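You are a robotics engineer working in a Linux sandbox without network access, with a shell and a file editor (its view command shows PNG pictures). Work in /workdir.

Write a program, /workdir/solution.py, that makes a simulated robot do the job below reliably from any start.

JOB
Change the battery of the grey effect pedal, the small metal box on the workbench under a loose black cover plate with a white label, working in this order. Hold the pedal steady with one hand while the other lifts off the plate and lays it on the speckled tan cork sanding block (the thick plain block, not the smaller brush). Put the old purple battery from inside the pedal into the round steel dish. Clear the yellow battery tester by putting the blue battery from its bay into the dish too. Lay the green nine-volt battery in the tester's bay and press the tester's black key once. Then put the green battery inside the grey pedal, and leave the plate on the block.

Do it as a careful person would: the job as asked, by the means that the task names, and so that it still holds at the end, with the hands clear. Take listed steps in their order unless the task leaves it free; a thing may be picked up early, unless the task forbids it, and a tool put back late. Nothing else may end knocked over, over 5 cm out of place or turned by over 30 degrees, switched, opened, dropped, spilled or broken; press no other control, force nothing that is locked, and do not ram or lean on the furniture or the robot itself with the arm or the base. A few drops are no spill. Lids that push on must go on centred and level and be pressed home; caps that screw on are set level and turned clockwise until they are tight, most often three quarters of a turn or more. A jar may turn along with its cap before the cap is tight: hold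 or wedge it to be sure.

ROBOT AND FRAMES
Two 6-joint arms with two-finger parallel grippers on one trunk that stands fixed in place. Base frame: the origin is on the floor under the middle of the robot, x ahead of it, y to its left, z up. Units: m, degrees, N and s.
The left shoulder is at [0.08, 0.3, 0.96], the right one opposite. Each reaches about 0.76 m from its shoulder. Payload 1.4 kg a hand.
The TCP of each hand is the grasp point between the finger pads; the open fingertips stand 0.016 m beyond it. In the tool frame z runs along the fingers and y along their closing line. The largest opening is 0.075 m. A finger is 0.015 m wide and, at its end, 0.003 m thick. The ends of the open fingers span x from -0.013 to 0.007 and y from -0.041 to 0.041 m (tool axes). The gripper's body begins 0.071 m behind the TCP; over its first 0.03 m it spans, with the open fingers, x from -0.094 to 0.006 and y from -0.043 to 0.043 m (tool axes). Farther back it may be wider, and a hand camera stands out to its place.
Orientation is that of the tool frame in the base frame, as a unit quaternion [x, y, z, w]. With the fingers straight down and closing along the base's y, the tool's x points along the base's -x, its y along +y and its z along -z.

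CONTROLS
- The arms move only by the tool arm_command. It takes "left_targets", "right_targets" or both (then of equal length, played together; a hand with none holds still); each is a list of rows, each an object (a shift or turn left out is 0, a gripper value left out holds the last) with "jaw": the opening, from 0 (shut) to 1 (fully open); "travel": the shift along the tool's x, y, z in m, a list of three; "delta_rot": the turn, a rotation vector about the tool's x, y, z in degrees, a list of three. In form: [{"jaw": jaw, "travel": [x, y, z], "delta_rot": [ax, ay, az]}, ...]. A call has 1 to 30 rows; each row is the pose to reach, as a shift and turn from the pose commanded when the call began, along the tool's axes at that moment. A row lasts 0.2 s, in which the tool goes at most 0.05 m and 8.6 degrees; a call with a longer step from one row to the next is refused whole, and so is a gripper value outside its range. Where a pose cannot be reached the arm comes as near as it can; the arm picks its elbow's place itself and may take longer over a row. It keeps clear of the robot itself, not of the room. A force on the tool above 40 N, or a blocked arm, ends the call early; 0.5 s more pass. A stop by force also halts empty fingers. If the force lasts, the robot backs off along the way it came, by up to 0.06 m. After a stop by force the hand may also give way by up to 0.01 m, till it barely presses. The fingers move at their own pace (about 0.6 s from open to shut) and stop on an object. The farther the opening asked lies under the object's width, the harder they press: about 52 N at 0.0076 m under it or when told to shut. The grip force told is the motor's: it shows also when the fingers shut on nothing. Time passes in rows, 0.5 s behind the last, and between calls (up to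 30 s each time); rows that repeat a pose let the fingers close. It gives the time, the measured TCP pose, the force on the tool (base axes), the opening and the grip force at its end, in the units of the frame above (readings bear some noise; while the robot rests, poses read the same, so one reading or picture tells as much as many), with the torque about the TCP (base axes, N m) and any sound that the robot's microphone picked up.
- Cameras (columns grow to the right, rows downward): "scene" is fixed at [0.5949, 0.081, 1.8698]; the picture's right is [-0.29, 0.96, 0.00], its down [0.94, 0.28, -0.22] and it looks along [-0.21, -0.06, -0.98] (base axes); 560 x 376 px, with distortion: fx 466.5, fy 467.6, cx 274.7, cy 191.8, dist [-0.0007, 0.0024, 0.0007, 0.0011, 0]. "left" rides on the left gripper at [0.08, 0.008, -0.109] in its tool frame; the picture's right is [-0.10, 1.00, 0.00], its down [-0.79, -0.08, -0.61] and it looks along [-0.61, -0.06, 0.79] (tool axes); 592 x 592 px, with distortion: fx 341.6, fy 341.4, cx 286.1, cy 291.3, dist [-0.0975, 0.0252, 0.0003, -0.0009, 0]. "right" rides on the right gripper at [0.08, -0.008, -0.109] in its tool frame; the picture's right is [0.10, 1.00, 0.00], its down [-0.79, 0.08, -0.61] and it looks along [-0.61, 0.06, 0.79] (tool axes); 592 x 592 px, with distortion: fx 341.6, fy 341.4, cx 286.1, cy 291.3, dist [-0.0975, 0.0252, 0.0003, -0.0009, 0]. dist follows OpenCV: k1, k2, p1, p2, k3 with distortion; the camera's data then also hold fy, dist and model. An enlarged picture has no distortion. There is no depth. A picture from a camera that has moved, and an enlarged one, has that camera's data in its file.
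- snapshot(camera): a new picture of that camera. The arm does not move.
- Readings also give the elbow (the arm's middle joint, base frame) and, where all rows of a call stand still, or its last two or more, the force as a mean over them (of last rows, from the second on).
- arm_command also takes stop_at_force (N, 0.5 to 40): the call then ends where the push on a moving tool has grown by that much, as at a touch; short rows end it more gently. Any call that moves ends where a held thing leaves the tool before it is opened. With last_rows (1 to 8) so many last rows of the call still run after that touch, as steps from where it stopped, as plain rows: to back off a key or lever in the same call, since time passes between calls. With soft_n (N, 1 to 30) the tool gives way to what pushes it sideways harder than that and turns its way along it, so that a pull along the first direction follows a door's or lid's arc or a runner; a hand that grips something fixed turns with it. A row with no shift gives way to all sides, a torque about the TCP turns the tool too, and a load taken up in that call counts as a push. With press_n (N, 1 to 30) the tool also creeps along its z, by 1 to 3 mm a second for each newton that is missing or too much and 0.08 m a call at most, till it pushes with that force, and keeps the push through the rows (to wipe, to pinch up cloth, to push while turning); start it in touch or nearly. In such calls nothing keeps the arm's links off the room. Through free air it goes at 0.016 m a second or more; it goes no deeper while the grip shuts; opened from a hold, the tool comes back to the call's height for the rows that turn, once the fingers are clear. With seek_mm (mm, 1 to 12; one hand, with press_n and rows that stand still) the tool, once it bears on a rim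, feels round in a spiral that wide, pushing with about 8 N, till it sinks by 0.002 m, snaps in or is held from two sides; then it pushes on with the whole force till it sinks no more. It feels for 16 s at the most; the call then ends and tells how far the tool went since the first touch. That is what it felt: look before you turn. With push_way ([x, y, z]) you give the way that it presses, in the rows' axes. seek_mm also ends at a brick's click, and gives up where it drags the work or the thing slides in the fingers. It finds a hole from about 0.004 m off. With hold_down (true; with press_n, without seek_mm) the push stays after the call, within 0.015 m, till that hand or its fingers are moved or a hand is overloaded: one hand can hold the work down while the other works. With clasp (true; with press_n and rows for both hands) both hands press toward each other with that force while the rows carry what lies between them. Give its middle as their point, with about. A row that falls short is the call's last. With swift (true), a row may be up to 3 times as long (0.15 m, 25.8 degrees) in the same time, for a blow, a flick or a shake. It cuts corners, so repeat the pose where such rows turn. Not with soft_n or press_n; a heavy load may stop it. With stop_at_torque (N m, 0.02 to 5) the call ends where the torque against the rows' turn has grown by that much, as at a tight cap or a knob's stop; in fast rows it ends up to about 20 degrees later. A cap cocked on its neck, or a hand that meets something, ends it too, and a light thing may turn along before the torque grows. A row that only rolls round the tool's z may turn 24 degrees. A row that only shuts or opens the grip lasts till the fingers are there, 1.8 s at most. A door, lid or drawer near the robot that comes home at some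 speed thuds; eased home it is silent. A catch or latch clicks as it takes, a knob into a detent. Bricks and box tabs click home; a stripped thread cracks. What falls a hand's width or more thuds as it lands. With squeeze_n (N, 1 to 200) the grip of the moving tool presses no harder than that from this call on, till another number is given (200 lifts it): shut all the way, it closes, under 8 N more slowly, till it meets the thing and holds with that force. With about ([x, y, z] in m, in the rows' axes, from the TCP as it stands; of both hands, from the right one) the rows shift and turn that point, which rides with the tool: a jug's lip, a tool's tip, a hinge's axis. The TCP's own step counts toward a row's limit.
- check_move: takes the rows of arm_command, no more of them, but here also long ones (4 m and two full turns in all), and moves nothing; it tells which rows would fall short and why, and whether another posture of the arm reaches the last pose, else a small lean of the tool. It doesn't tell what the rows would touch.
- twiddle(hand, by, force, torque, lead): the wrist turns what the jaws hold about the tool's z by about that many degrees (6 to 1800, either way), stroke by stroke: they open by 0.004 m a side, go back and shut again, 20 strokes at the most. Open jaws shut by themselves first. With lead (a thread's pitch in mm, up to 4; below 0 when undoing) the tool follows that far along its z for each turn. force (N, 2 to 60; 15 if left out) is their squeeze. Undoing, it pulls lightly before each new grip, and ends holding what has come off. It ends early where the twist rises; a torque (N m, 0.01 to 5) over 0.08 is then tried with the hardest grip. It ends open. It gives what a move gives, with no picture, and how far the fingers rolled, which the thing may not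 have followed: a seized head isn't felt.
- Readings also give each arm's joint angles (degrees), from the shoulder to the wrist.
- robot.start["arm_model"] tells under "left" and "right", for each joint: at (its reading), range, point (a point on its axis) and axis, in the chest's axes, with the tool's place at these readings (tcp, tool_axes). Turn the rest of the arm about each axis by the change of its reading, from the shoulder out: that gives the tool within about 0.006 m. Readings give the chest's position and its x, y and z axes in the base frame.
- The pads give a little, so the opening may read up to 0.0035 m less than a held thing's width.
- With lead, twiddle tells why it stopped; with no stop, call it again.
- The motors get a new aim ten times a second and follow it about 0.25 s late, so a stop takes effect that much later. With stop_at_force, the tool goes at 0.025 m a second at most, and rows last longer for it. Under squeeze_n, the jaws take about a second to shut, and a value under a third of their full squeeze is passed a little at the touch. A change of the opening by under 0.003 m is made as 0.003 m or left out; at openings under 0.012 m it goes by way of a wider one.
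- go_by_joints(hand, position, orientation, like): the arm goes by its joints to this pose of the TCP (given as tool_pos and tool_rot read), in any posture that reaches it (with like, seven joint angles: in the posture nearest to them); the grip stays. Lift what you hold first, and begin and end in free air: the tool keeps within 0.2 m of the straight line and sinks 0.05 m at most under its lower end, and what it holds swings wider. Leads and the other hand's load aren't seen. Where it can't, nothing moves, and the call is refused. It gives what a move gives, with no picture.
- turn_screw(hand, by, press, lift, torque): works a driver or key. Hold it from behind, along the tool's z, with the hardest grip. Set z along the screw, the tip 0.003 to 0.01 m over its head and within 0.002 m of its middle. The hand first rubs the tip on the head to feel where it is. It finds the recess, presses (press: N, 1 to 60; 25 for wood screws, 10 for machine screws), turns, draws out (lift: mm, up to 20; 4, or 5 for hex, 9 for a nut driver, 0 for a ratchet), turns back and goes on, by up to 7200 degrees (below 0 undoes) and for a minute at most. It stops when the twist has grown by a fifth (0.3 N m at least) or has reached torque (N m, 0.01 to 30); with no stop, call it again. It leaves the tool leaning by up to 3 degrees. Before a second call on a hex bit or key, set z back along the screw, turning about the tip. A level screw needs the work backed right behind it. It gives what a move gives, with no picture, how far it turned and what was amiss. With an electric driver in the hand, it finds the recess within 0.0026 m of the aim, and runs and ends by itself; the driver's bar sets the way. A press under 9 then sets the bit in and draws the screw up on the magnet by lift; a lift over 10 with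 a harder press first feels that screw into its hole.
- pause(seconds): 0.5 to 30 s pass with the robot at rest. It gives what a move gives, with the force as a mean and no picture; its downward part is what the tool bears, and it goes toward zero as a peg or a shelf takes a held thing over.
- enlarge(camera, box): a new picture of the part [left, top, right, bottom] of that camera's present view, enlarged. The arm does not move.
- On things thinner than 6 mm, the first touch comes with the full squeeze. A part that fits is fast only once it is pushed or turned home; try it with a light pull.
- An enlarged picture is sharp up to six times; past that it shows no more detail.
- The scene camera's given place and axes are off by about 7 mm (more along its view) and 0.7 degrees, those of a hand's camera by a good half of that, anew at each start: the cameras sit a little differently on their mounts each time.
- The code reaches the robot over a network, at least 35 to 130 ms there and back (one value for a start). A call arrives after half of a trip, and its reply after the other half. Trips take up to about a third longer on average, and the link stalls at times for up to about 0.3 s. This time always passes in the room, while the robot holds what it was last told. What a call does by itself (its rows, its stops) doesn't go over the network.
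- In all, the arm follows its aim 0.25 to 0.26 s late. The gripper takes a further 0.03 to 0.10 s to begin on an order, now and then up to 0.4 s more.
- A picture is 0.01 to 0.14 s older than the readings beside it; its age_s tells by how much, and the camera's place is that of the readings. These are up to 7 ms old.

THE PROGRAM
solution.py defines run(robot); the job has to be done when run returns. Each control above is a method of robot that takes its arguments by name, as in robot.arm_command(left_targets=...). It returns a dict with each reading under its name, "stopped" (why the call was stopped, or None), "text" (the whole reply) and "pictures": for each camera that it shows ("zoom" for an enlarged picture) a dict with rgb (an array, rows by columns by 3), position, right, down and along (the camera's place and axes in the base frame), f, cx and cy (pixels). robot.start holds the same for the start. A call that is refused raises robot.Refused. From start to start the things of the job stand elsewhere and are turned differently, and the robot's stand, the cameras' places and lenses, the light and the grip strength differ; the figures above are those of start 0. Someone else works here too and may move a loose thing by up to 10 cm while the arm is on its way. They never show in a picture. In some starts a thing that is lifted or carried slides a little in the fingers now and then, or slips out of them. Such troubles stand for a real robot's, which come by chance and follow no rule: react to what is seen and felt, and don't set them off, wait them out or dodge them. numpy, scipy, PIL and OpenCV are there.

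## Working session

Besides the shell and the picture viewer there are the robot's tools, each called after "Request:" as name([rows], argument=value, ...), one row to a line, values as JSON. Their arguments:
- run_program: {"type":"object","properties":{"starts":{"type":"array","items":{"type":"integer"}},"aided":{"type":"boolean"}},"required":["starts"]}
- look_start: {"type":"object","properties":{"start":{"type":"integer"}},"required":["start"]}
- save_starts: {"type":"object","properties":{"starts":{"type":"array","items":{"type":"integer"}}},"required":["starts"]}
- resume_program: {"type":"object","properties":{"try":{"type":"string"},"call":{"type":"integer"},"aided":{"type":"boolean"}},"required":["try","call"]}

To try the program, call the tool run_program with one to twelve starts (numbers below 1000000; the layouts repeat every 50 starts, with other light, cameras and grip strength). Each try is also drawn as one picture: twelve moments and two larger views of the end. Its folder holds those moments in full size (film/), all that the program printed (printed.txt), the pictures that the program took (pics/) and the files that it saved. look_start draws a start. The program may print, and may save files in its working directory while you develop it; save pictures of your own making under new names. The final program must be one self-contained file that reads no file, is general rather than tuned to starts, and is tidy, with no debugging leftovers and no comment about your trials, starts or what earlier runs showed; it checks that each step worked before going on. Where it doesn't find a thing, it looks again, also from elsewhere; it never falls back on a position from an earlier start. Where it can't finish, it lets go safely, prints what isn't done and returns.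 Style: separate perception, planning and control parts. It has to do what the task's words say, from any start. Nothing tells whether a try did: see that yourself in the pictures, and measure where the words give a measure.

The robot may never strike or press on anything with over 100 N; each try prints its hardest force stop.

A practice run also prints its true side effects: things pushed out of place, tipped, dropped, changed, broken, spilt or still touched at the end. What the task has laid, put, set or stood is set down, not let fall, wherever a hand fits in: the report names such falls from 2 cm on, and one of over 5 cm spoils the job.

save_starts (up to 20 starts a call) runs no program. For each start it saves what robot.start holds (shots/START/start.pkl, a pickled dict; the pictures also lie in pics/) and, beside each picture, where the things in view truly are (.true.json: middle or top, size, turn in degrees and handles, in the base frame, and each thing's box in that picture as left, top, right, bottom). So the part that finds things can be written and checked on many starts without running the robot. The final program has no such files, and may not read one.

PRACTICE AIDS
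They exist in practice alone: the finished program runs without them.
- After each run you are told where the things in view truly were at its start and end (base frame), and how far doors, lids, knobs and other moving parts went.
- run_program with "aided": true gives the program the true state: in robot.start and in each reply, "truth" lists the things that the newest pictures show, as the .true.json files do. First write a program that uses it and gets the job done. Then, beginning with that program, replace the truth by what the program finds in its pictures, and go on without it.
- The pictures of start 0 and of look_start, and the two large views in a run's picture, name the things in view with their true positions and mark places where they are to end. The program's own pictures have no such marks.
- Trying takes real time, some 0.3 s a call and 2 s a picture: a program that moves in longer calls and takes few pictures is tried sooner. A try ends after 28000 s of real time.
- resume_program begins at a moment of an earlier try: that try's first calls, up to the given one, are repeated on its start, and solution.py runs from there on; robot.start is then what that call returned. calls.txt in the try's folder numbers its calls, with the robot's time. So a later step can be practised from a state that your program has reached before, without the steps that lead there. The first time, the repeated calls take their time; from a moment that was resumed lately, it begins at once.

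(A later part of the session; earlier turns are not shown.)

```bash
cd /workdir && cat src/34_scene.py src/41_goals.py
```

```text
# ======================================================================================
# Perception: keeping track of the things
# ======================================================================================

class Scene:
    """Where the things of the job are believed to be."""

    def __init__(self):
        self.pedal, self.plate = Thing("pedal", pedal_shape()), Thing("plate", plate_shape())
        self.tester, self.block = Thing("tester", tester_shape()), Thing("block", block_shape())
        self.dish = Thing("dish", dish_shape())
        self.purple, self.blue, self.green = self.batteries = [
            Thing(f"{colour} battery", battery_shape(colour))
            for colour in ("purple", "blue", "green")]
        self.things = [self.plate, self.pedal, self.tester, self.block, self.dish, *self.batteries]

    def standing(self, *but):
        return [t for t in self.things if t.pose is not None and not t.held and t not in but]

    def covered(self, thing):
        """Whether the plate lies over a thing."""
        if self.plate.pose is None or thing.pose is None or self.plate.held:
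            return False
        offset = self.plate.pose.p - thing.pose.p
        return np.linalg.norm(offset[:2]) < 0.04 and offset[2] > 0.01

    def exposed(self):
        """The things worth looking for: not those in a hand or under the plate."""
        for thing in self.things:
            hidden = (thing is self.block and self.covered(thing)
                      or thing is self.purple and self.covered(self.pedal))
            if not thing.held and not hidden:
                yield thing

    def loose(self, thing):
        """Whether a thing may lie on others, in any attitude."""
        return thing in self.batteries or (thing is self.plate and thing.pose is not None)

    def support(self, xy, *but):
        """The height of the uppermost surface at a place."""
        heights = BENCH + np.arange(140) * 0.5 * MM
        column = np.c_[np.tile(xy[:2], (len(heights), 1)), heights]
        solid = [heights[thing.shape.distance(thing.pose.local(column)) < 0.2 * MM]
                 for thing in self.standing(*but)]
        return np.concatenate([[BENCH], *solid]).max()

    def skyline(self, xy, radius, *but):
        """The top of the tallest thing within a radius of a place."""
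        tops = [BENCH]
        for thing in self.standing(*but):
            beside = np.abs(thing.pose.local([*xy[:2], thing.pose.p[2]])) - thing.shape.extent
            if np.linalg.norm(np.maximum(beside, 0)) < radius:
                tops.append(thing.top)
        return max(tops)

    def floors(self, thing, pose):
        """Heights on which a thing may lie level: under its middle, and under all of it."""
        if thing is self.plate:
            return sorted({self.skyline(pose.p, radius, thing) for radius in (MM, 0.045)})
        corners = np.array(list(itertools.product((-0.8, 0.8), repeat=3))) * thing.shape.extent
        heights = [self.support(spot, thing) for spot in (pose.p, *pose(corners))]
        return sorted({heights[0], max(heights)})

    def settled(self, thing):
        """The level pose on a surface that is nearest to where the thing is believed to be."""
        axes, half = upright(thing)
        frame = thing.pose @ axes
        z = min(self.floors(thing, thing.pose) + half[2], key=lambda z: abs(z - frame.p[2]))
        return Pose((*frame.p[:2], z), turn(Z, frame.yaw)) @ axes.inverse()

    def fade_board(self, view):
        """The pedal's circuit board is nearly as green as the battery that may fall onto it."""
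        if self.pedal.pose is not None and not self.green.held:
            rim = self.pedal.pose(np.mgrid[-54:55:108, -30:31:60, 24:25].reshape(3, -1).T * MM)
            view.fade(view.hull(rim, np.full(4, 3 * MM)), *BOARD_HUES)

    @staticmethod
    def borne_out(fit, thing):
        if fit.seen[thing.name] < 14:
            return False
        if thing.shape.colour is None:
            return fit.quality(thing) >= 0.52
        return fit.quality(thing) >= 0.6 and fit.colouring(thing) > 0.3

    def track(self, view, camera_spread, screens=(), close=True):
        """Match a picture with the beliefs; gives the fit, the things in it, and those missing.

        Only a close picture moves a belief. `screens` are further things that hide others.
        """
        others = self.standing() + list(screens)
        subjects = [t for t in self.standing() if len(Edges(view, view.pose, t, others)) >= 14
                    and not (close and np.linalg.norm(t.pose.p - view.pose.p) > 0.42)]
        fit, missing = None, []
        while subjects:
            last, fit = fit, Fit(view, camera_spread,
                                 [(t, t.doubt if close else t.doubt + ROUGH) for t in subjects],
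                                 [t for t in others if t not in subjects])
            if last is None:
                fit.search()
            else:
                fit.poses = [last.camera] + [last.pose_of(thing) for thing in subjects]
                fit.refine((3, 2, 1.5, 1.5))
            found = [thing for thing in subjects if self.borne_out(fit, thing)]
            missing += [t for t in subjects if t not in found and fit.quality(t) < 0.35
                        and fit.seen[t.name] >= 20 and fit.shown[t.name] > 0.4]
            if found == subjects:
                level = np.diag([0, 0, 1, 1, 1, 0])
                for thing in found * close:
                    thing.pose = fit.pose_of(thing)
                    thing.trust = max(thing.trust, fit.quality(thing))
                    thing.doubt = FINE + level @ fit.covariance(thing) @ level
                return fit, found, missing
            subjects = found
        return None, [], missing

    def find(self, thing, view, camera, screens=(), least=0.0):
        """Look all over a picture for a match of at least this quality; tells if there is one."""
        others, best = self.standing(thing) + list(screens), (0, None)
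        for odds, pose, doubt in self._guesses(thing, view, camera):
            fit = Fit(view, spread(0, 0), [(thing.at(pose), doubt)], others, camera)
            fit.search(draws=16 if doubt is TUMBLED else 8, keep=2)
            quality, shown = fit.quality(thing), fit.shown[thing.name]
            merit = odds + quality * min(1, 0.7 + shown / 2) - 0.004 * fit.cost
            if (merit > best[0] and shown > 0.3 + 0.3 * thing.trust and quality >= least
                    and self.borne_out(fit, thing)
                    and not self._clashes(thing, fit.pose_of(thing))):
                best = merit, fit
                if merit > 0.87:
                    break
        if best[1] is None:
            return False
        self._adopt(thing, best[1].pose_of(thing), best[1].covariance(thing))
        return True

    def _clashes(self, thing, pose):
        """Whether a pose would put a thing well inside another that has been measured."""
        core = pose(0.6 * thing.shape.balls[:, :3])
        return self.loose(thing) and any(
            other.measured and other.shape.distance(other.pose.local(core)).min() < -2 * MM
            for other in self.standing(thing))

    def _adopt(self, thing, pose, doubt):
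        """Believe a pose, the way round that is likeliest, and level if it is nearly so."""
        twins = [pose @ twin for twin in thing.shape.twins]
        if thing.pose is not None:
            twins.sort(key=lambda twin: twin.gap(thing.pose)[1])
        elif thing is self.pedal and self.plate.pose is not None:
            twins.sort(key=lambda twin: twin.local(self.plate.pose.p)[0])
        thing.pose, thing.doubt, thing.trust = twins[0], ROUGH + doubt, 0.0
        if self.loose(thing) and np.less(thing.pose.gap(self.settled(thing)), (6 * MM, 6)).all():
            thing.pose, thing.doubt = self.settled(thing), ROUGH

    def _guesses(self, thing, view, camera):
        """Poses that the thing may have in a picture: (bonus for being likely, pose, spread)."""
        shape, level, loose = thing.shape, spread(4 * MM, 6, 0, 0), self.loose(thing)
        for pose in self._first_guesses(thing):
            yield 0.15 * (loose and thing.pose is None), pose, level
        if thing.pose is not None:
            yield -0.05 * (abs(thing.pose.R[2, 2]) < 0.7), thing.pose, thing.doubt + level
            for pose in self._leanings(thing, camera) if shape.colour and thing.handled else ():
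                yield -0.04, pose, spread(3 * MM, 6, 1.5 * MM, 4)
        floor = BENCH + (0.015 if loose else 2 * self.pedal.shape.foot * (thing is self.plate))
        top = floor + shape.foot + shape.extent[2]
        spots = [spot for spot in Overhead(view, camera, top).spots(shape) if spot[0] > 0.25]
        if not loose:
            for _, x, y, yaw in spots:
                yield 0.0, Pose((x, y, floor + shape.foot), turn(Z, yaw)), level
            return
        sides = [np.eye(3)] + [turn(X, 90), turn(Y, 90), turn(Y, -90)] * bool(shape.colour)
        for side, (_, x, y, yaw) in itertools.product(sides, spots[:3]):
            R, height = turn(Z, yaw) @ side, np.abs(side[2]) @ shape.extent
            sight, odds = np.array([x, y, top]) - camera.p, -0.05 * (side[2, 2] < 0.5)

            def over(z):
                return Pose(camera.p + sight * (z + height - camera.p[2]) / sight[2], R)

            floors = sorted({floor for z in (BENCH, 0.895, 0.91, 0.925)
                             for floor in self.floors(thing, over(z))})
            for floor in floors:
                if any(abs(floor - z) < MM for z in self.floors(thing, over(floor))):
                    yield odds, over(floor), level
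            if abs(side[2, 0]) < 0.5:
                yield odds - 0.12, over(np.mean(floors) + 3 * MM), TUMBLED

    def _leanings(self, thing, camera):
        """Poses on the line of sight to a battery in which both its sides rest on something."""
        others, balls, axes = self.standing(thing), thing.shape.balls, upright(thing)[0]
        level = turn(Z, (thing.pose @ axes).yaw)
        step = unit(camera.p - thing.pose.p) * MM
        for k, sign in itertools.product((0, 1), (1, -1)):
            side, rests = axes.local(balls[:, :3])[:, 1 - k], []
            for angle in range(8, 40, 4):
                tilted = turn(level[:, k], sign * angle) @ level @ axes.R.T
                pose = Pose(thing.pose.p - 8 * step, tilted)
                while clearance(balls, pose, others) < -0.3 * MM:
                    pose = pose.shifted(step)
                gap = max(clearance(balls[half], pose, others) for half in (side > MM, side < -MM))
                rests.append((gap, angle, pose))
            if min(rests)[0] < 2 * MM:
                yield min(rests)[2]

    def _first_guesses(self, thing):
        """Where the task's words put a thing: under the plate, in the pedal or in the bay."""
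        if thing is self.pedal and self.plate.pose is not None:
            plate = self.plate.pose
            under = Pose([*plate.p[:2], BENCH + thing.shape.foot], turn(Z, plate.yaw))
            return [under @ Pose(X * x * MM) for x in (24, -24, 12, -12, 0)]
        if thing is self.purple and self.pedal.pose is not None:
            return [self.pedal.pose @ Pose(COMPARTMENT + Z * thing.shape.foot, turn(Z, -90))]
        if thing is self.blue and self.tester.pose is not None:
            return [self.tester.pose @ Pose(BAY + Z * thing.shape.foot)]
        return []

    @staticmethod
    def read_print(battery, view, camera):
        """Turn the belief about a battery end for end if the print on its face says so."""
        word = MM * np.array([(x, y, 8.5) for x in (-16, -14, -12, -10, 9, 11, 13)
                              for y in (3, 4.5, 6)])
        pose = battery.pose @ Pose(R=turn(X, 180 * (battery.pose.R[2, 2] < -0.5)))
        poses = [pose @ twin for twin in battery.shape.twins]
        pixels = np.array([view.project(pose(word), camera) for pose in poses])
        shown = view.shows(pixels).all(0)
        if shown.sum() >= 8 and pose.R[:, 2] @ unit(camera.p - pose.p) > 0.3:
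            here, there = view.sample(view.rgb.min(-1), pixels[:, shown]).mean(1)
            battery.pose = poses[int(there > 1.1 * here)]

    def bare_places(self, view, camera):
        """Places on the bare bench, each with its distance from anything else in the picture."""
        chart = Overhead(view, camera, BENCH)
        valid, wood = chart.look("valid") > 0.5, chart.look("wood")
        bare = cv2.medianBlur(np.uint8((wood > 0.5) | ~valid), 5)
        room = cv2.distanceTransform(bare, cv2.DIST_L2, 5) * chart.CELL * valid
        # The bench begins at the row from which on most of what is in view is wood. A floor can
        # look like wood too, so no place is nearer than the things that stand on the bench.
        share = wood[:, 40:-40].sum(1) / np.maximum(valid[:, 40:-40].sum(1), 1)
        ahead = chart.CORNER[0] + chart.CELL * np.arange(len(room))
        nearest = min((t.pose(t.shape.balls[:, :3])[:, 0].min() for t in self.standing(self.plate)),
                      default=np.inf)
        edge = max(ahead[np.argmax(np.cumsum(0.4 - share[:140]))], nearest)
        room = np.minimum(room, 0.7 * (ahead - edge)[:, None])
        return [(chart.place(i, j), room[i, j])
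                for i in range(40, 200, 8) for j in range(110, 370, 8) if room[i, j] > 0.028]


class Calibration:
    """Where a tool truly is: offsets of the joints and a twist, learned from its camera."""

    def __init__(self, model):
        self.model, self.state, self.last = model, np.zeros(12), None
        self.cov = np.zeros((12, 12))
        self.cov[:6, :6] = np.diag(np.square([0.3, 0.7, 0.9, 1.3, 1.3, 2.0]))
        self.cov[6:, 6:] = spread(11 * MM, 1.0, 6 * MM)
        self.map_shifts = []

    def pose(self, q):
        return self.model.forward(q + self.state[:6])[0].nudged(self.state[6:])

    def solve(self, poses):
        """Joint readings at which the tool truly has these poses, and their margins."""
        back = Rotation.from_rotvec(-self.state[9:]).as_matrix()
        q, margin = self.model.inverse(poses.p.reshape(-1, 3) - self.state[6:9],
                                       back @ poses.R.reshape(-1, 3, 3))
        shape = poses.p.shape[:-1]
        return (q - self.state[:6]).reshape(*shape, 6), margin.reshape(shape)

    def spare(self, poses):
        """The margins of the arm itself, which can be at full stretch when its readings are not.

        All beliefs share a level shift from the base frame; the readings, on average, do not.
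        """
        shift = np.mean(self.map_shifts or [np.zeros(3)], 0) * [1, 1, 0]
        margin = self.model.inverse(poses.p.reshape(-1, 3) - shift, poses.R.reshape(-1, 3, 3))[1]
        return margin.reshape(poses.p.shape[:-1])

    def _slopes(self, q, point):
        tool, slopes = self.model.slopes(q + self.state[:6])
        slopes = np.hstack([slopes, np.eye(6)])
        slopes[:3] += np.cross(slopes[3:].T, point - self.pose(q).p).T
        return slopes

    def expect(self, q, camera, jolted=False):
        """The spread of the camera's pose; it has grown with the way since the last picture."""
        way = 1.0 if self.last is None else min(1.0, np.linalg.norm(q - self.last) / 30)
        self.cov[6:, 6:] += spread((0.6 + way + 6 * jolted) * MM, 0.08 + 0.3 * way + 1.5 * jolted)
        self.last, slopes = q, self._slopes(q, camera.p)
        return slopes @ self.cov @ slopes.T

    def learn(self, q, fit):
        slopes = self._slopes(q, fit.priors[0].p)
        before, after = slopes @ self.cov @ slopes.T, fit.covariance()
        gain = self.cov @ slopes.T @ np.linalg.inv(before)
        self.state = self.state + gain @ fit.priors[0].twist_to(fit.camera)
        self.cov = self.cov - gain @ (before - after) @ gain.T
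        self.map_shifts.append(self.pose(q).p - self.model.forward(q)[0].p)


# ======================================================================================
# Planning: where things are to go
# ======================================================================================

class Goal:
    """Where a thing may be set down, in the frame of an anchor, and whether it is there.

    It may be let go tilted (degrees) or a little high (mm), at a cost; the fingers then open by
    one of `spares` (mm). `flat` asks for a thing that lies on its broad face.
    """

    tilts, drops, spares, tolerance, flat = (-16, -8, 8, 16), (0, 3, 6), (4, 10), 1.0 * MM, False

    def __init__(self, scene, anchor):
        self.scene, self.anchor, self._spots = scene, anchor, None

    def forget(self):
        self._spots = None

    def spots(self, thing):
        """Costs and poses of the thing at the moment of letting go."""
        if self._spots is None:
            costs, spots = [], []
            leans = [(0, 0), *itertools.product(self.tilts, (0, 1))]
            for (cost, rest), (tilt, axis) in itertools.product(self.rests(thing), leans):
                spot = rest @ Pose(R=turn(upright(thing.at(rest))[0].R[:, axis], tilt))
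                sunk = lowest(thing.shape.balls, rest) - lowest(thing.shape.balls, spot)
                costs += [cost + (tilt / 12) ** 2 + drop / 6 for drop in self.drops]
                spots += [spot.raised(sunk + drop * MM) for drop in self.drops]
            self._spots = np.array(costs), Pose.stack(spots)
        return self._spots

    @staticmethod
    def lying(thing, x, y, floor, yaw):
        """The thing with the same face up as now, and its length turned by `yaw`."""
        axes, half = upright(thing)
        length = axes.R[np.argmax(np.abs(axes.R[:, :2]) @ half[:2]), :2]
        yaw -= math.degrees(math.atan2(length[1], length[0]))
        return Pose((x, y, floor + half[2]), turn(Z, yaw)) @ axes.inverse()

    def crowding(self, thing, rest, room):
        """A cost that grows as the thing comes within `room` of others."""
        gap = clearance(thing.shape.balls, self.anchor.pose @ rest,
                        self.scene.standing(thing, self.anchor), room, floor=False)
        return 2 * (1 - gap / room) ** 2 if gap > 2 * MM else np.inf

    def offset(self, thing):
        return self.anchor.pose.local(thing.pose.p)


class OnBlock(Goal):
    tilts, drops, tolerance = (-5, 5), (0,), 2.0 * MM

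    def rests(self, thing):
        for yaw, x, y in itertools.product(range(0, 360, 30), (0, -10, 10), (0, -3, 3)):
            rest = self.lying(thing, x * MM, y * MM, self.anchor.shape.extent[2], yaw)
            cost = (yaw % 180 > 0) * 2.5 + abs(x) / 12 + abs(y) / 8
            cost += self.crowding(thing, rest, 0.01)
            if cost < np.inf:
                yield cost, rest

    def met(self, thing):
        return (np.abs(self.offset(thing) - Z * 0.0165) < [0.03, 0.018, 0.006]).all()


class InDish(Goal):
    drops, tolerance = (0,), 3 * MM

    def rests(self, thing):
        places = [(0, 0)] + [26 * MM * turn(Z, angle)[:2, 0] for angle in range(0, 360, 45)]
        for (x, y), yaw in itertools.product(places, range(0, 360, 30)):
            rest = self.lying(thing, x, y, DishShape.BOTTOM * MM, yaw)
            far = np.linalg.norm(rest(thing.shape.balls[:, :3])[:, :2], axis=1).max()
            cost = (max(0, 1 - (DishShape.FLOOR * MM - far) / 0.012) + 1.5 * (x == y == 0)
                    + self.crowding(thing, rest, 0.015))
            if cost < np.inf:
                yield cost, rest

    def met(self, thing):
        offset = self.offset(thing)
        return np.linalg.norm(offset[:2]) < DishShape.FLOOR * MM - 0.006 and offset[2] < 0.02


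class InBay(Goal):
    """Opened wider, the fingers would wedge between the bay's walls and take the tester along."""

    tilts, spares, flat = (-7, 7), (2.7,), True

    def rests(self, thing):
        """Best with the terminals toward the tester's contacts."""
        return [(0.0, self.lying(thing, *BAY, 0)), (9.0, self.lying(thing, *BAY, 180))]

    def met(self, thing):
        return (np.abs(self.offset(thing) - BAY - Z * 0.0085) < [0.007, 0.007, 0.003]).all()


class InPedal(Goal):
    flat = True

    def rests(self, thing):
        """Best the same way round as the old battery lay."""
        return [(cost + abs(skew) / 10, self.lying(thing, *COMPARTMENT, yaw + skew))
                for cost, yaw in ((0.0, -90), (1.0, 90)) for skew in (0, -10, 10, -20, 20)]

    def met(self, thing):
        return (np.abs(self.offset(thing) - Z * 0.002) < [0.05, 0.026, 0.008]).all()


class OnBench(Goal):
    """Bare places (cost, xy, yaw) at which to change the grip or the hand."""

    tilts, drops, tolerance = (-8, 8), (0,), 3 * MM

    def __init__(self, scene, places):
        super().__init__(scene, Thing("bench", None, Pose(Z * BENCH)))
        self.places = places

    def rests(self, thing):
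        for cost, xy, yaw in self.places:
            rest = self.lying(thing, *xy, 0, yaw)
            cost += self.crowding(thing, rest, 0.012)
            if cost < np.inf:
                yield cost, rest


class RolledFlat(OnBench):
    """Bare places at which to lay a thing that stands on a narrow face onto a broad one."""

    tilts = (-28, -14, 14, 28)

    def rests(self, thing):
        for side in (0, 180):
            yield from super().rests(thing.at(Pose(thing.pose.p, turn(X, side))))
```

```bash
cd /workdir && cat dev/inject2.py; cat dev/dbg.py | head -120; ls runs/036
```

```text
# ---- practice only: let the green battery fall near the end of its carries, to try the recovery
_travel0=Crew._travel; _dropped=[]
def _travel1(self,hand,q):
    s=self.planner.scene
    if hand.load is s.green:
        end=hand.calibration.pose(q).p
        key=next((t.name for t in (s.pedal,s.tester) if np.linalg.norm((t.pose.p-end)[:2])<0.06),None)
        if key and key not in _dropped and (key=='pedal' or len(_dropped)==0):
            _dropped.append(key); rng=np.random.default_rng(int(hand.robot.start['pictures']['scene']['rgb'].sum())+len(_dropped))
            way=self.planner.route(hand,q,self.screens(hand)); hand.follow(way,0.11)
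            off=np.r_[rng.uniform(-0.05,0.01) if key=='pedal' else rng.uniform(-0.02,0.02),rng.uniform(-0.025,0.02),rng.uniform(0,0.01)]
            hand.go(hand.pose.shifted(off))
            hand.drive.jaws(min(0.075,hand.drive.opening+0.02)); hand.drive.jaws(0.0); print('INJECTED DROP over the',key)
            hand.follow([hand.drive.q+np.eye(6)[1]*-0.3],0.05)
    _travel0(self,hand,q)
Crew._travel=_travel1
# ---- debugging harness (not part of the final program)
import pickle, time, traceback, builtins
np.set_printoptions(suppress=True,precision=1,linewidth=200)
_out=open('trace.txt','w')
def note(*a): builtins.print(*a,file=_out,flush=True)
_NAMES={'grey effect pedal':'pedal','pedal base plate':'plate','battery tester':'tester','sanding block':'block','steel parts dish':'dish','old nine-volt battery':'purple battery','blue nine-volt battery':'blue battery','green nine-volt battery':'green battery'}
class Spy:
    def __init__(s,robot): s.r=robot; s.start=robot.start; s.Refused=robot.Refused; s.n=0; s.truth={}; s.pic=None; s.views=[]
    def __getattr__(s,n):
        def f(**k):
            r=getattr(s.r,n)(**k); s.n+=1
            for t in r.get('truth',[]) or []:
                if t['name'] in _NAMES: s.truth[_NAMES[t['name']]]=t
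            if r.get('pictures'): s.pic=list(r['pictures'].values())[0]; s.picn=s.n
            if n=='arm_command':
                h='left' if 'left_targets' in k else 'right'; rows=k[h+'_targets']
                extra=[f'{kk}={str(v)[:160]}' for kk,v in r.items() if v and not kk.startswith(('left_','right_','chest','text','pictures','clock','truth','left joints','right joints'))]
                note(f"   #{s.n} t={r['clock']:.0f} {h} rows={len(rows)}",f"jaw={rows[-1]['jaw']*75:.1f}" if 'jaw' in rows[-1] else '',np.array(r[h+'_tool_pos'])*1e3,'w=%.1f g=%.0f F='%(r[h+'_gripper_width']*1e3,r[h+'_gripper_force']),np.array(r[h+'_contact_force']),*extra)
            return r
        return f
def _ypr(T):
    y=T.R[:,1]; yaw=math.degrees(math.atan2(-y[0],y[1])); f=turn(Z,yaw)[:,0]; z=T.R[:,2]
    return f'yaw {yaw:.0f} pitch {math.degrees(math.atan2(z@f,-z[2])):.0f} roll {math.degrees(math.asin(y[2])):.0f}'
def _mv(m):
    if m is None: return 'None'
    T=m.anchor.pose@m.tool
    return f'{m.hand.side} {m.anchor.name} cost {m.cost:.2f} at {T.p*1e3} {_ypr(T)} open {m.opening*1e3:.0f}'
def _wrap(cls,name,before=None,after=None):
    f=getattr(cls,name)
    def g(self,*a,**k):
        if before: before(self,*a,**k)
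        t=time.process_time(); r=f(self,*a,**k)
        if after: after(self,r,time.process_time()-t,*a,**k)
        return r
    setattr(cls,name,g)
_fits=[]
for _n in('search','refine'): _wrap(Fit,_n,after=lambda f,r,t,*a,**k:_fits.append(f) if not _fits or _fits[-1] is not f else None)
def _draw(job,tag):
    if not _fits: return
    im=np.uint8(255*np.clip(_fits[-1].view.rgb[:,:,::-1]/255,0,1)**0.8); im[_fits[-1].view.covered]//=2; im=cv2.resize(im,None,fx=1.5,fy=1.5,interpolation=cv2.INTER_CUBIC); done=set()
    for f in _fits[::-1]:
        for t,e in zip(f.things,f.edges()):
            if t.name in done or not len(e): continue
            done.add(t.name); o,s=e.match(f.view,2)
            for p,oo,ss in zip(e.pixels,o,s):
                q=(p+.5)*1.5-.5; cv2.circle(im,(int(q[0]*16),int(q[1]*16)),16,(0,255,0) if ss>.5 and abs(oo)<1.5 else (0,0,255),-1,cv2.LINE_AA,4)
    cv2.imwrite(f'v{job.robot.picn:03d}_{tag}.jpg',im,[1,88])
def _things(job,seen):
    Q={}
    for f in _fits:
        for t in f.things:
            if t.name in f.matched: Q[t.name]=(f.quality(t),f.seen[t.name])
    o=[]
    for t in job.scene.things:
        if t.name in Q:
            tr=job.robot.truth.get(t.name); e=''
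            if tr and t.pose is not None: e=f" e{(t.pose.p-tr['centre'])*1e3}{wrap(t.pose.yaw-tr['yaw'],360 if 'batt' in t.name else 180):.0f}" if t.name!='dish' else f" e{(t.pose.p-tr['centre'])*1e3}"
            o.append(f"{t.name[:3]}{'' if t in seen else '*' if t.held else '?'} {Q[t.name][0]:.2f}/{Q[t.name][1]}{e}")
    return ' | '.join(o)
_looks=[]
def _save(L,kind,hand,w):
    def P(p): return None if p is None else (p.p.copy(),p.R.copy())
    _looks.append(dict(kind=kind,side=hand and hand.side,wanted=[t.name for t in w],opened=not L.scene.covered(L.scene.pedal),things=[(t.name,P(t.pose),t.doubt.copy(),t.held) for t in L.scene.things],trust={t.name:t.trust for t in L.scene.things},
        hands={h.side:dict(q=h.drive.q.copy(),opening=h.drive.opening,state=h.calibration.state.copy(),cov=h.calibration.cov.copy(),last=h.calibration.last,mount=P(h.mount),gains=h.gains,load=h.load and h.load.name,grip=P(h.grip),firm=P(h.firm_grip)) for h in L.crew.hands},gains=L.gains))
def _keep(L):
    p=dict(L.robot.pic); p['rgb']=cv2.imencode('.jpg',p['rgb'][:,:,::-1],[1,97,cv2.IMWRITE_JPEG_SAMPLING_FACTOR,cv2.IMWRITE_JPEG_SAMPLING_FACTOR_444])[1]
    _looks[-1].update(pic=p,n=L.robot.picn,truth=dict(L.robot.truth),after=[(t.name,t.pose and (t.pose.p,t.pose.R)) for t in L.scene.things])
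def _prelook(job,hand,*w): _fits.clear(); hand.before=hand.pose; _save(job,'look',hand,w)
def _look(job,seen,t,hand,*w):
    note(f'  look #{job.robot.picn} {hand.side} {t:.1f}s/m{hand.calibration.spare(hand.pose):.0f} corr',hand.before.twist_to(hand.pose)*np.r_[[1e3]*3,[57.3]*3],_things(job,seen)); _draw(job,hand.side); _keep(job)
    if hand.load is not None: G=hand.grip.inverse(); note('     grip',G.p*1e3,'SLID' if hand.grip is hand.firm_grip else '',_ypr(hand.pose),'load tilt',np.degrees(np.arcsin(hand.load.pose.R[2,:2])))
_wrap(Lookout,'look',_prelook,_look)
_wrap(Lookout,'survey',lambda j:(_fits.clear(),j.crew.park(*j.crew.idle()),_save(j,'survey',None,())),lambda j,seen,t:(note(f'  survey #{j.robot.picn} {t:.1f}s',_things(j,seen)),_draw(j,'scene'),_keep(j)))
_wrap(Hand,'calibrate_mount',lambda h:_fits.clear(),lambda h,r,t:note('  mount',h.side,r,h.mount.p*1e3,_fits[-1].quality(_fits[-1].things[0])))
_wrap(Hand,'steer',lambda h,g,tol:note('  steer miss',h.miss(g)*[1e3,1e3,1e3,1],'angle %.1f'%h.pose.gap(g)[1]))
_wrap(Hand,'lower',None,lambda h,r,t,p,*a,**k:note('  lowered; off by',(h.pose.p-p)*1e3,a,k))
_wrap(Job,'approach',lambda j,m,*a,**k:note(' approach',_mv(m)))
_wrap(Planner,'next_carry',None,lambda j,r,t,*a:note(f' plan {t:.1f}s',r and (_mv(r[0]),'->',r[1].anchor.name,getattr(r[1],'places',[''])[0])))
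_wrap(Job,'move',lambda j,t,*a,**k:note('MOVE',t.name))
_wrap(Lookout,'inspect',lambda j,t,*a,**k:note('INSPECT',t.name))
def print(*a): builtins.print(*a); note('PRINT',*a)
def main(spy): Job(spy).run()
def run(robot):
    t=time.time(); spy=Spy(robot)
    try: main(spy)
    except Exception: note(traceback.format_exc()); builtins.print(traceback.format_exc()[-500:])
    pickle.dump(dict(start={k:v for k,v in robot.start.items() if k!='pictures'},looks=_looks),open('looks.pkl','wb'))
    note('TRUTH',*[f"{k[:3]} {np.array(v['centre'])*1e3} yaw {v.get('yaw')} tilt {v.get('tilt')};" for k,v in spy.truth.items()])
    builtins.print('real time %.0f'%(time.time()-t))
_wrap(Job,'slide_in',lambda j,m,w:note('  slide in',w*1e3))ls: cannot access 'runs/036': No such file or directory
```

```bash
cd /workdir && ls; ls -dt runs/* tries/* 2>/dev/null | head; cat dev/replay.py | head -40
```

```text
dev
pics
runs
shots
solution.py
src
start0
view
runs/036_start128
runs/036_start137
runs/036_start127
runs/036_start138
runs/036_start135
runs/036_start133
runs/036_start131
runs/036_start129
runs/036_start130
runs/036_start132
"""Offline replay of one look: replay(run, n) rebuilds the state and calls Lookout.look again."""
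import sys,os; sys.path.insert(0,'/workdir/dev')
src=open('/workdir/dev/sol.py').read()+open('/workdir/dev/dbg.py').read().replace("open('trace.txt','w')","open(os.devnull,'w') if os.environ.get('QUIET') else __import__('sys').stdout")
exec(src)
import glob
os.makedirs('/tmp/rp',exist_ok=True)
class Fake:
    Refused=RuntimeError
    def __init__(s,start,L): s.start=start; s.L=L; s.truth=L['truth']; s.picn=L['n']; s.pic=dict(L['pic']); s.pic['rgb']=cv2.imdecode(L['pic']['rgb'],1)[:,:,::-1].copy()
    def snapshot(s,camera): return {'pictures':{camera:s.pic}}
def load(run):
    return pickle.load(open(glob.glob(f'/workdir/runs/{run}*/looks.pkl')[0],'rb'))
def rebuild(D,n):
    L=next(l for l in D['looks'] if l.get('n')==n); start=dict(D['start'])
    start['pictures']=pickle.load(open('/workdir/shots/0/start.pkl','rb'))['pictures']
    job=Job(Fake(start,L)); P=lambda p:None if p is None else Pose(*p)
    by={t.name:t for t in job.scene.things}
    for name,p,d,h in L['things']: by[name].pose,by[name].doubt,by[name].held=P(p),d,h
    for l in D['looks']:
        for nm,_,_,h in l['things']: by[nm].handled|=h and l.get('n',1e9)<n
    for name,v in L.get('trust',{}).items(): by[name].trust=v
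    for h in job.crew.hands:
        s=L['hands'][h.side]; h.drive.q,h.drive.opening=s['q'],s['opening']; c=h.calibration; c.state,c.cov,c.last=s['state'].copy(),s['cov'].copy(),s['last']
        LL=[l for l in D['looks'] if 'n' in l]
        for a,b in zip(LL,LL[1:]):
            if a['n']<n and a['side']==h.side:
                c2=Calibration(h.drive.model); c2.state=b['hands'][h.side]['state']; q=a['hands'][h.side]['q']; c.map_shifts.append(c2.pose(q).p-h.drive.model.forward(q)[0].p)
        h.mount,h.gains,h.load,h.grip,h.firm_grip=P(s['mount']),s['gains'],by.get(s['load']),P(s['grip']),P(s['firm'])
    job.lookout.gains=L['gains']; job.crew.park=lambda *a:None
    return job,L,by
def replay(D,n):
    job,L,by=rebuild(D,n); os.chdir('/tmp/rp')
    if L['kind']=='look': job.lookout.look(getattr(job.crew,L['side']),*[by[w] for w in L['wanted']])
    else: job.lookout.survey()
    return job
if __name__=='__main__':
    D=load(sys.argv[1])
    for n in (map(int,sys.argv[2:]) if sys.argv[2:] else [l['n'] for l in D['looks'] if 'n' in l]): replay(D,n)
```

```bash
cd /workdir && for s in 128; do f=runs/036_start$s/trace.txt; n=$(grep -n "INJECTED DROP over the pedal" $f | cut -d: -f1); tail -n +$n $f | cut -c1-230 | head -120; done
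```

```text
PRINT INJECTED DROP over the pedal
   #202 t=363 right rows=2  [456.7 -39.6 983.2] w=0.0 g=46 F= [2.8 1.8 0.2]
PRINT Trying again: the green battery slipped out of the right hand.
MOVE green battery
INSPECT green battery
   #203 t=365 right rows=6  [ 435.8  -46.5 1045.6] w=0.0 g=46 F= [-0.5  0.1  0.3]
  look #204 right 7.0s/m22 corr [ 0.9 -0.  -1.3  0.4 -0.8 -0.3] pla 0.99/20 e[ 0.8 -5.3  0.1]-1 | ped 0.90/232 e[-2.  -6.3  0. ]-1 | tes 0.81/169 e[-4.7 -5.9  0. ]-1 | dis 0.90/180 e[-0.3 -7.3 -0. ] | pur? 0.52/37 e[ 1.2 -6.5  0.2
   #205 t=373 right rows=4  [ 416.8    0.2 1016.6] w=0.0 g=45 F= [-4.2 -4.4 -4. ]
  look #206 right 8.3s/m19 corr [ 0.9  0.3 -0.9  0.  -0.1  0.1] pla 0.94/109 e[ 0.5 -5.7  0.1]-1 | ped 0.92/235 e[-2.2 -6.   0. ]-1 | tes 0.86/46 e[-5.4 -5.6  0. ]-1 | blo 0.77/23 e[ 2.1 -4.5 -0. ]-1 | dis 0.73/146 e[-0.6 -7.7 -0.
 plan 8.3s ('left green battery cost 4.53 at [427.7  -9.5 932.8] yaw -75 pitch 35 roll -0 open 62', '->', 'bench', (np.float64(1.2582319801676403), array([0.4, 0.1]), 0))
   #207 t=391 left rows=1 jaw=62.0 [ 268.6  345.8 1058.3] w=62.2 g=0 F= [-0.2  0.3  0.6]
 approach left green battery cost 4.53 at [427.7  -9.5 932.8] yaw -75 pitch 35 roll -0 open 62
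   #208 t=396 right rows=22  [ 274.6 -335.  1060.8] w=0.0 g=45 F= [2.  1.2 1.8]
   #209 t=401 left rows=23  [434.3  -9.7 963.4] w=62.2 g=0 F= [-4.7  3.1 -1.7]
  look #210 left 5.9s/m43 corr [-0.6  0.8 -3.1  0.   0.4 -0.3] ped 0.86/217 e[-3.1 -7.1  0. ]-1 | tes 0.88/117 e[-5.  -5.1  0. ]-1 | dis 1.00/24 e[-0.1 -7.2 -0. ] | gre? 0.09/40 e[ -6.   -4.3 -16. ]-179
   #211 t=408 left rows=2  [434.2 -11.  957.3] w=62.2 g=0 F= [-2.6  2.6 -0.6]
  look #212 left 4.4s/m43 corr [-0.1 -0.   0.2  0.   0.  -0. ] ped 0.86/214 e[-3.1 -7.1  0. ]-1 | tes 0.88/107 e[-4.8 -5.   0. ]-1 | dis 0.99/22 e[-0.2 -7.2 -0. ] | gre? 0.23/24 e[ -6.   -4.3 -16. ]-179
  steer miss [-0.7 -0.1 -2.3  0. ] angle 0.5
   #213 t=414 left rows=6  [434.3 -11.4 936.4] w=62.2 g=0 F= [-0.8 -0.8  1.6]
  lowered; off by [ 0.7 -0.3 -0.7] (np.float64(0.0014999999999921118), np.float64(0.0020000000000026294)) {}
   #214 t=420 left rows=1 jaw=0.0 [434.5 -16.3 940.8] w=27.8 g=59 F= [0.2 0.5 2.8]
   #215 t=421 left rows=1 jaw=62.2 [434.6 -15.1 939.5] w=61.8 g=0 F= [-1.2  0.3  0.9]
PRINT Trying again: the left hand missed the green battery.
   #216 t=422 left rows=3  [435.1 -15.1 953.8] w=61.8 g=0 F= [-1.1  0.5 -1.4]
MOVE green battery
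INSPECT green battery
   #217 t=428 left rows=25  [ 270.   345.9 1062.1] w=61.8 g=0 F= [1.7 1.3 3.1]
   #218 t=433 right rows=21  [ 414.3  -14.3 1021.3] w=0.0 g=45 F= [-3.3 -4.6 -1.9]
  look #219 right 14.4s/m19 corr [-0.   0.6 -0.1  0.1 -0.   0.1] pla 0.97/93 e[ 0.9 -5.7  0.1]-1 | ped 0.90/234 e[-1.6 -5.9  0. ]-1 | tes 0.82/89 e[-5.4 -5.2  0. ]-1 | blo 0.77/23 e[ 2.1 -5.1 -0. ]-1 | dis 0.85/139 e[-0.2 -7.6 -0.
 plan 0.6s ('left green battery cost 3.37 at [437.4 -22.3 918.8] yaw -77 pitch 35 roll -0 open 46', '->', 'pedal', '')
   #220 t=449 left rows=1 jaw=46.0 [ 269.2  346.1 1061.4] w=45.9 g=0 F= [ 1.  -0.8  2. ]
 approach left green battery cost 3.37 at [437.4 -22.3 918.8] yaw -77 pitch 35 roll -0 open 46
   #221 t=454 right rows=21  [ 273.9 -334.6 1060.3] w=0.0 g=46 F= [2.8 0.8 1.9]
   #222 t=459 left rows=24  [444.5 -23.5 965.8] w=45.9 g=0 F= [-3.4  2.6 -1.6]
  look #223 left 5.8s/m41 corr [ 0.3  0.5 -0.5  0.   0.   0. ] ped 0.91/242 e[-2.4 -6.3  0. ]-1 | tes 0.82/91 e[-5.2 -5.6  0. ]-1 | gre? 0.64/20 e[-5.4  4.4  5. ]-0
PRINT Trying again: the green battery is not where it was.
   #224 t=470 left rows=24  [ 269.3  344.8 1061.8] w=45.9 g=0 F= [ 1.1 -0.8  0.4]
  survey #225 1.8s pla 0.72/206 e[ 0.9 -5.7  0.1]-1 | ped 0.94/249 e[-2.4 -6.3  0. ]-1 | tes 0.79/198 e[-5.2 -5.6  0. ]-1 | dis 0.98/145 e[-0.2 -7.6 -0. ] | pur 0.97/50 e[ 1.2 -6.5  0.2]-1 | blu 0.97/50 e[ 1.7 -6.1  0. ]-1 | gre 0
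MOVE green battery
INSPECT green battery
   #226 t=477 right rows=21  [ 417.2  -18.6 1027.1] w=0.0 g=45 F= [-3.5 -2.  -1.6]
  look #227 right 7.4s/m18 corr [-0.2 -0.2 -0.4  0.   0.   0. ] pla 0.99/86 e[ 0.9 -6.   0.1]-1 | ped 0.92/234 e[-1.6 -6.1  0. ]-1 | tes 0.86/102 e[-5.5 -5.4  0. ]-1 | blo 0.81/21 e[ 2.1 -4.4 -0. ]-1 | dis 0.82/152 e[-0.2 -7.8 -0.
 plan 0.8s ('right green battery cost 4.87 at [439.8 -33.7 918.8] yaw 103 pitch 35 roll 0 open 46', '->', 'pedal', '')
   #228 t=487 right rows=1 jaw=46.0 [ 417.6  -18.7 1027.3] w=45.5 g=0 F= [-0.1  1.   0.6]
 approach right green battery cost 4.87 at [439.8 -33.7 918.8] yaw 103 pitch 35 roll 0 open 46
   #229 t=491 right rows=17  [443.9 -26.3 966.9] w=45.5 g=0 F= [-3.6 -1.1  0.5]
  look #230 right 7.7s/m17 corr [ 0.7  0.6  0.9 -0.3  0.3  0. ] pla 0.87/206 e[ 1.5 -5.7  0. ]-1 | ped 0.84/245 e[-1.3 -6.1  0. ]-1 | blo? 0.27/28 e[ 2.1 -4.4 -0. ]-1 | dis 0.74/123 e[-0.7 -8.6 -0. ] | pur? 0.49/25 e[ 1.2 -6.5  0.
   #231 t=500 right rows=3  [439.7 -20.6 954.7] w=45.5 g=0 F= [2.8 0.5 1.5]
  look #232 right 3.0s/m19 corr [ 1.4 -1.3 -0.5 -0.1  0.  -0.2] pla 0.87/206 e[ 1.1 -5.8  0. ]-1 | ped 0.80/240 e[-1.5 -5.   0. ]-1 | blo? 0.17/29 e[ 2.1 -4.4 -0. ]-1 | dis 0.74/120 e[-0.9 -8.6 -0. ] | pur? 0.55/24 e[ 1.2 -6.5  0.
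PRINT Trying again: the green battery is not where it was.
   #233 t=510 right rows=28  [ 271.3 -333.9 1060.3] w=45.5 g=0 F= [ 2.  -0.5  2.8]
  survey #234 2.1s pla 0.72/206 e[ 1.1 -5.8  0. ]-1 | ped 0.94/250 e[-1.5 -5.   0. ]-1 | tes 0.79/198 e[-5.5 -5.4  0. ]-1 | dis 0.98/145 e[-0.9 -8.6 -0. ] | pur 0.97/50 e[ 1.2 -6.5  0.2]-1 | blu 0.97/50 e[ 0.6 -6.   0. ]-1 | gre 0
MOVE green battery
INSPECT green battery
   #235 t=516 right rows=21  [ 424.1  -17.3 1018.7] w=45.5 g=0 F= [-4.  -4.6 -2.5]
  look #236 right 2.1s/m12 corr [-2.   0.9 -0.1  0.5 -0.4  0.1] pla 0.99/78 e[ 0.7 -5.6  0. ]-1 | ped 0.92/226 e[-1.8 -6.   0. ]-1 | tes 0.88/95 e[-5.6 -5.3  0. ]-1 | blo 0.78/21 e[ 2.4 -4.7 -0. ]-1 | dis 0.93/144 e[-0.6 -7.3 -0. 
 plan 0.8s ('left green battery cost 5.35 at [435.2 -16.4 919.2] yaw -77 pitch 25 roll 0 open 46', '->', 'pedal', '')
 approach left green battery cost 5.35 at [435.2 -16.4 919.2] yaw -77 pitch 25 roll 0 open 46
   #237 t=524 right rows=21  [ 273.6 -335.1 1061.4] w=45.5 g=0 F= [1.6 0.5 2.1]
   #238 t=530 left rows=24  [441.6 -19.3 966.5] w=45.9 g=0 F= [-5.3  3.7 -2.4]
  look #239 left 0.7s/m24 corr [ 0.9 -0.8  1.   0.  -0.  -0.3] ped 0.92/241 e[-1.6 -6.6  0. ]-1 | tes 0.87/86 e[-4.4 -4.2  0. ]-1 | dis 0.98/19 e[ 0.8 -6.8 -0. ] | gre 0.65/34 e[-2.  -4.8 -4.5]-1
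   #240 t=532 left rows=3  [438.6 -18.2 953. ] w=45.9 g=0 F= [ 2.1 -0.9  1. ]
  look #241 left 6.4s/m25 corr [ 0.3  0.4 -0.2  0.1  0.   0.1] ped 0.92/233 e[-1.9 -6.8  0. ]-1 | tes 0.84/70 e[-4.6 -4.1  0. ]-1 | dis 0.99/20 e[ 0.9 -7.1 -0. ] | gre? 0.39/29 e[-2.  -4.8 -4.5]-1
  steer miss [-1.9  0.7  1.7 -0.2] angle 0.2
   #242 t=539 left rows=2  [435.8 -18.  951.4] w=45.9 g=0 F= [-4.4  2.6 -1.6]
   #243 t=540 left rows=2  [437.5 -18.8 951.6] w=45.9 g=0 F= [-6.2  3.8 -1.6]
  look #244 left 4.8s/m25 corr [-0.4 -0.4 -0.1  0.1  0.   0. ] ped 0.92/234 e[-1.8 -6.7  0. ]-1 | tes 0.83/71 e[-4.5 -3.8  0. ]-1 | dis 1.00/18 e[ 1.2 -7.2 -0. ] | gre? 0.35/29 e[-2.  -4.8 -4.5]-1
  steer miss [-0.2  0.1  3.1 -0.1] angle 0.4
   #245 t=546 left rows=4  [437.  -19.9 940.7] w=45.9 g=0 F= [ 3.1 -1.7  2.3]
  lowered; off by [-0.4 -0.9  1. ] () {'slack': inf}
  look #246 left 3.9s/m27 corr [ 0.3  0.2  0.1  0.   0.  -0. ] ped 0.90/229 e[-1.9 -7.   0. ]-0 | tes 0.83/60 e[-4.5 -3.6  0. ]-1 | dis 0.99/15 e[ 1.1 -7.4 -0. ] | gre? 0.53/31 e[-2.  -4.8 -4.5]-1
  steer miss [ 0.3 -0.6 -1.1 -0.1] angle 0.6
   #247 t=552 left rows=5  [437.5 -18.9 923.5] w=45.9 g=0 F= [ 3.5 -2.6  1.3]
  lowered; off by [0.3 0.4 0.9] (0.0, np.float64(0.0036666666666690384)) {}
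   #248 t=558 left rows=1 jaw=0.0 [437.6 -18.3 923.7] w=28.1 g=58 F= [ 1.6 -1.7  1.8]
   #249 t=560 left rows=6  [430.  -12.5 948.6] w=27.8 g=59 F= [-5.7  3.2 -4.9]
  look #250 left 2.3s/m21 corr [-0.6 -0.7 -0.2 -0.   0.   0. ] ped? 0.26/126 e[  4.1 -12.  -22. ]2 | tes? 0.46/76 e[-4.5 -3.6  0. ]-1 | dis 1.00/19 e[ 1.5 -6.9 -0. ] | gre* 0.38/15 e[-3.4 -6.2 -4.8]-0
     grip [-4.9 -0.  19.7] SLID yaw -77 pitch 23 roll -3 load tilt [2.2 2.6]
 approach left pedal cost 1.57 at [501.5   5.7 921.7] yaw -75 pitch 33 roll -0 open 30
   #251 t=564 left rows=8  [506.1  10.3 962.5] w=27.8 g=59 F= [ 4.7 -2.6 -1.7]
  look #252 left 1.7s/m16 corr [-0.4  0.4 -0.4  0.   0.   0. ] ped? 0.11/116 e[-71.9 -34.  -38. ]-1 | tes? 0.27/82 e[-4.5 -3.6  0. ]-1 | dis 0.99/53 e[ 1.7 -7.1 -0. ] | gre* 0.44/16 e[-2.9 -7.4 -6. ]-1
     grip [-4.9 -0.  19.7] SLID yaw -75 pitch 32 roll -1 load tilt [-6.9  0.5]
PRINT Trying again: the pedal is not where it was.
   #253 t=567 left rows=2  [500.5  13.6 963.2] w=27.8 g=58 F= [-2.7  1.5 -4.4]
  survey #254 2.7s pla 0.72/203 e[ 0.7 -5.6  0. ]-1 | ped 0.66/228 e[-173.3  185.5  -38. ]79 | tes 0.80/198 e[-4.5 -3.6  0. ]-1 | dis 0.98/83 e[ 1.7 -7.1 -0. ] | pur 0.97/40 e[ 1.2 -6.5  0.2]-1 | blu 0.97/50 e[ 1.1 -6.2  0. ]-1
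MOVE green battery
INSPECT pedal
   #255 t=573 left rows=16  [ 380.1  206.3 1008.9] w=27.8 g=60 F= [ 3.6 -2.3 -1.5]
  look #256 left 4.5s/m16 corr [ 1.2 -1.5  1.  -0.4 -0.3 -0. ] pla 0.84/169 e[ 0.5 -5.3  0. ]-1 | ped? 0.25/110 e[-21.3 -44.5 -85. ]15 | dis? 0.33/180 e[ 21.7 -44.1  -0. ] | blu? 0.00/21 e[ 22.1 -45.2   0. ]-1 | gre* 0.70/18 e[ 3.
     grip [-9.5  0.7 18.6] SLID yaw -10 pitch 12 roll -1 load tilt [7.3 1.3]
  survey #257 8.5s pla? 0.54/120 e[ 0.5 -5.3  0. ]-1 | ped 0.00/28 e[-17.1   7.  -85. ]-2 | tes 0.79/198 e[-4.5 -3.6  0. ]-1 | dis 0.98/97 e[-3.4 -4.1 -0. ] | pur 0.97/43 e[-4. -6. -0.]-1 | blu 0.99/50 e[-3.8 -5.7 -0. ]1
   #258 t=588 left rows=4  [ 381.7  262.9 1007. ] w=27.8 g=59 F= [ 4.4 -0.3 -1.7]
  look #259 left 3.5s/m16 corr [-0.2 -0.1  0.6  0.1  0.   0. ] pla 0.87/176 e[ 0.2 -5.2 -0. ]-1 | ped? 0.17/243 e[-14.1 -50.  -84. ]-8 | dis 0.86/111 e[ 0.4 -5.6 -0. ] | pur 0.65/30 e[ 0.8 -7.7  0. ]-0 | gre* 0.64/17 e[ 3.5 -6.2 -
     grip [-9.5  0.7 18.5]  yaw -4 pitch 11 roll -0 load tilt [7.8 0.7]
   #260 t=594 left rows=11  [ 356.9  239.7 1031.5] w=27.8 g=59 F= [ 2.9 -0.5 -0.8]
  look #261 left 3.1s/m13 corr [-0.6  1.7  0.3  0.  -0.1  0.2] pla 0.92/163 e[ 0.  -5.4  0. ]-1 | ped? 0.22/240 e[  43.9  -22.  -109. ]-58 | dis 0.91/151 e[ 0.6 -6.  -0. ] | pur 0.62/39 e[ 0.7 -7.4 -0. ]-0 | blu 0.85/43 e[ 1.2 -7.
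     grip [-9.5  0.7 18.5]  yaw 46 pitch 23 roll -1 load tilt [-3.9  1.3]
   #262 t=602 left rows=20  [387.8 246.7 990.6] w=27.8 g=59 F= [-5.2  0.5 -4.3]
  look #263 left 4.4s/m12 corr [ 0.1 -2.  -0.  -0.   0.   0.1] pla 0.79/142 e[-0. -5.  0.]-1 | ped? 0.01/46 e[-50.1 -12.  -67. ]42 | dis? 0.43/118 e[ 0.6 -6.  -0. ] | blu? 0.00/43 e[ 1.2 -7.5  0. ]-1 | gre* 0.62/17 e[ 1.1 -8.  -4.
     grip [-9.5  0.7 18.6]  yaw -54 pitch 8 roll -1 load tilt [11.1  0.9]
   #264 t=609 left rows=9  [ 416.6  128.  1034.6] w=27.8 g=60 F= [-3.7  2.1 -5.6]
  look #265 left 8.9s/m15 corr [-0.5  1.  -0.2  0.2  0.1 -0. ] pla 1.00/28 e[ 0.1 -5.5  0. ]-1 | ped 0.59/100 e[ -75.9   34.5 -110. ]21 | dis? 0.45/147 e[ 0.6 -6.  -0. ] | pur? 0.16/39 e[ 0.7 -7.4 -0. ]-0 | blu? 0.06/44 e[ 1.2 -7.
     grip [-9.5  0.7 18.5]  yaw -15 pitch 19 roll -1 load tilt [0.1 1. ]
   #266 t=620 left rows=6  [ 375.3  208.2 1005.4] w=27.8 g=59 F= [ 5.4 -1.3 -0.9]
  look #267 left 3.0s/m12 corr [ 0.6 -0.8 -0.4 -0.1 -0.3 -0.3] pla 0.91/134 e[-0.2 -5.5  0. ]-1 | ped? 0.30/250 e[-27.9 -45.5 -82. ]16 | dis 0.66/66 e[ 0.6 -5.8 -0. ] | blu? 0.04/14 e[ 1.2 -7.5  0. ]-1 | gre* 0.58/17 e[ 2.8 -6.2 -
     grip [-9.5  0.7 18.6]  yaw -10 pitch 8 roll -1 load tilt [11.2  0.8]
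   #268 t=627 left rows=17  [ 386.2  -91.6 1023.7] w=27.8 g=59 F= [-1.2  4.2 -4.7]
  look #269 left 2.8s/m14 corr [ 0.1  0.3 -0.5  0.1 -0.  -0. ] ped 0.56/84 e[-138.5 -122.8  -97. ]28 | tes? 0.47/96 e[-4.5 -3.6  0. ]-1 | gre* 0.45/19 e[ 1.6 -8.6 -0.7]0
     grip [-9.5  0.7 18.6]  yaw -29 pitch 30 roll -0 load tilt [-10.9   1. ]
   #270 t=632 left rows=8  [ 256.2 -158.5 1005.5] w=27.8 g=58 F= [-1.8  4.5 -5.8]
  look #272 left 5.8s/m15 corr [0. 0. 0. 0. 0. 0.] ped? 0.22/247 e[-15.5 -51.8 -76. ]38 | tes? 0.03/224 e[-4.5 -3.6  0. ]-1 | gre* 0.34/17 e[-0.4 -7.9  1.4]1
     grip [-9.5  0.7 18.6]  yaw -39 pitch 26 roll -0 load tilt [-6.7  0.6]
   #273 t=644 left rows=24  [ 512.5  211.5 1025.8] w=27.8 g=58 F= [ 6.1 -1.6 -1.3]
  look #274 left 2.0s/m21 corr [-1.2 -0.5  1.5 -0.   0.4 -0. ] ped? 0.06/40 e[-247.5 -429.8 -102. ]5 | dis 0.85/147 e[ 0.7 -5.8 -0. ] | pur? 0.59/39 e[ 0.7 -7.4 -0. ]-0 | blu 0.76/50 e[ 1.1 -7.   0. ]-1 | gre* 0.80/17 e[ 3.1 -7.8 
     grip [-9.5  0.7 18.5]  yaw -7 pitch 26 roll -0 load tilt [-6.6  0.7]
   #275 t=648 left rows=9  [ 406.3  325.9 1034.9] w=27.8 g=58 F= [ 5.6  0.  -1.2]
  look #276 left 2.9s/m13 corr [ 0.2 -0.   0.6  0.1  0.   0.3] pla 0.98/127 e[-0.2 -5.3  0.1]-1 | ped 0.54/127 e[ -49. -170. -111.]2 | dis 0.98/180 e[ 0.6 -5.8 -0. ] | pur 0.88/39 e[ 1.  -7.3 -0. ]-1 | blu 0.80/50 e[ 1.2 -7.1  0. 
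     grip [-9.4  0.5 18.5]  yaw 3 pitch 15 roll -1 load tilt [4.  0.9]
   #277 t=653 left rows=7  [ 379.9  200.9 1004.3] w=27.8 g=59 F= [-0.8  1.3 -2.5]
  look #278 left 2.8s/m11 corr [ 1.2  0.7 -1.  -0.  -0.2 -0.1] pla 0.92/126 e[-0.5 -5.5  0.1]-1 | ped? 0.25/239 e[-31. -46. -81.]16 | dis? 0.52/72 e[ 0.6 -5.8 -0. ] | gre* 0.62/17 e[ 2.5 -7.3 -3.4]1
```

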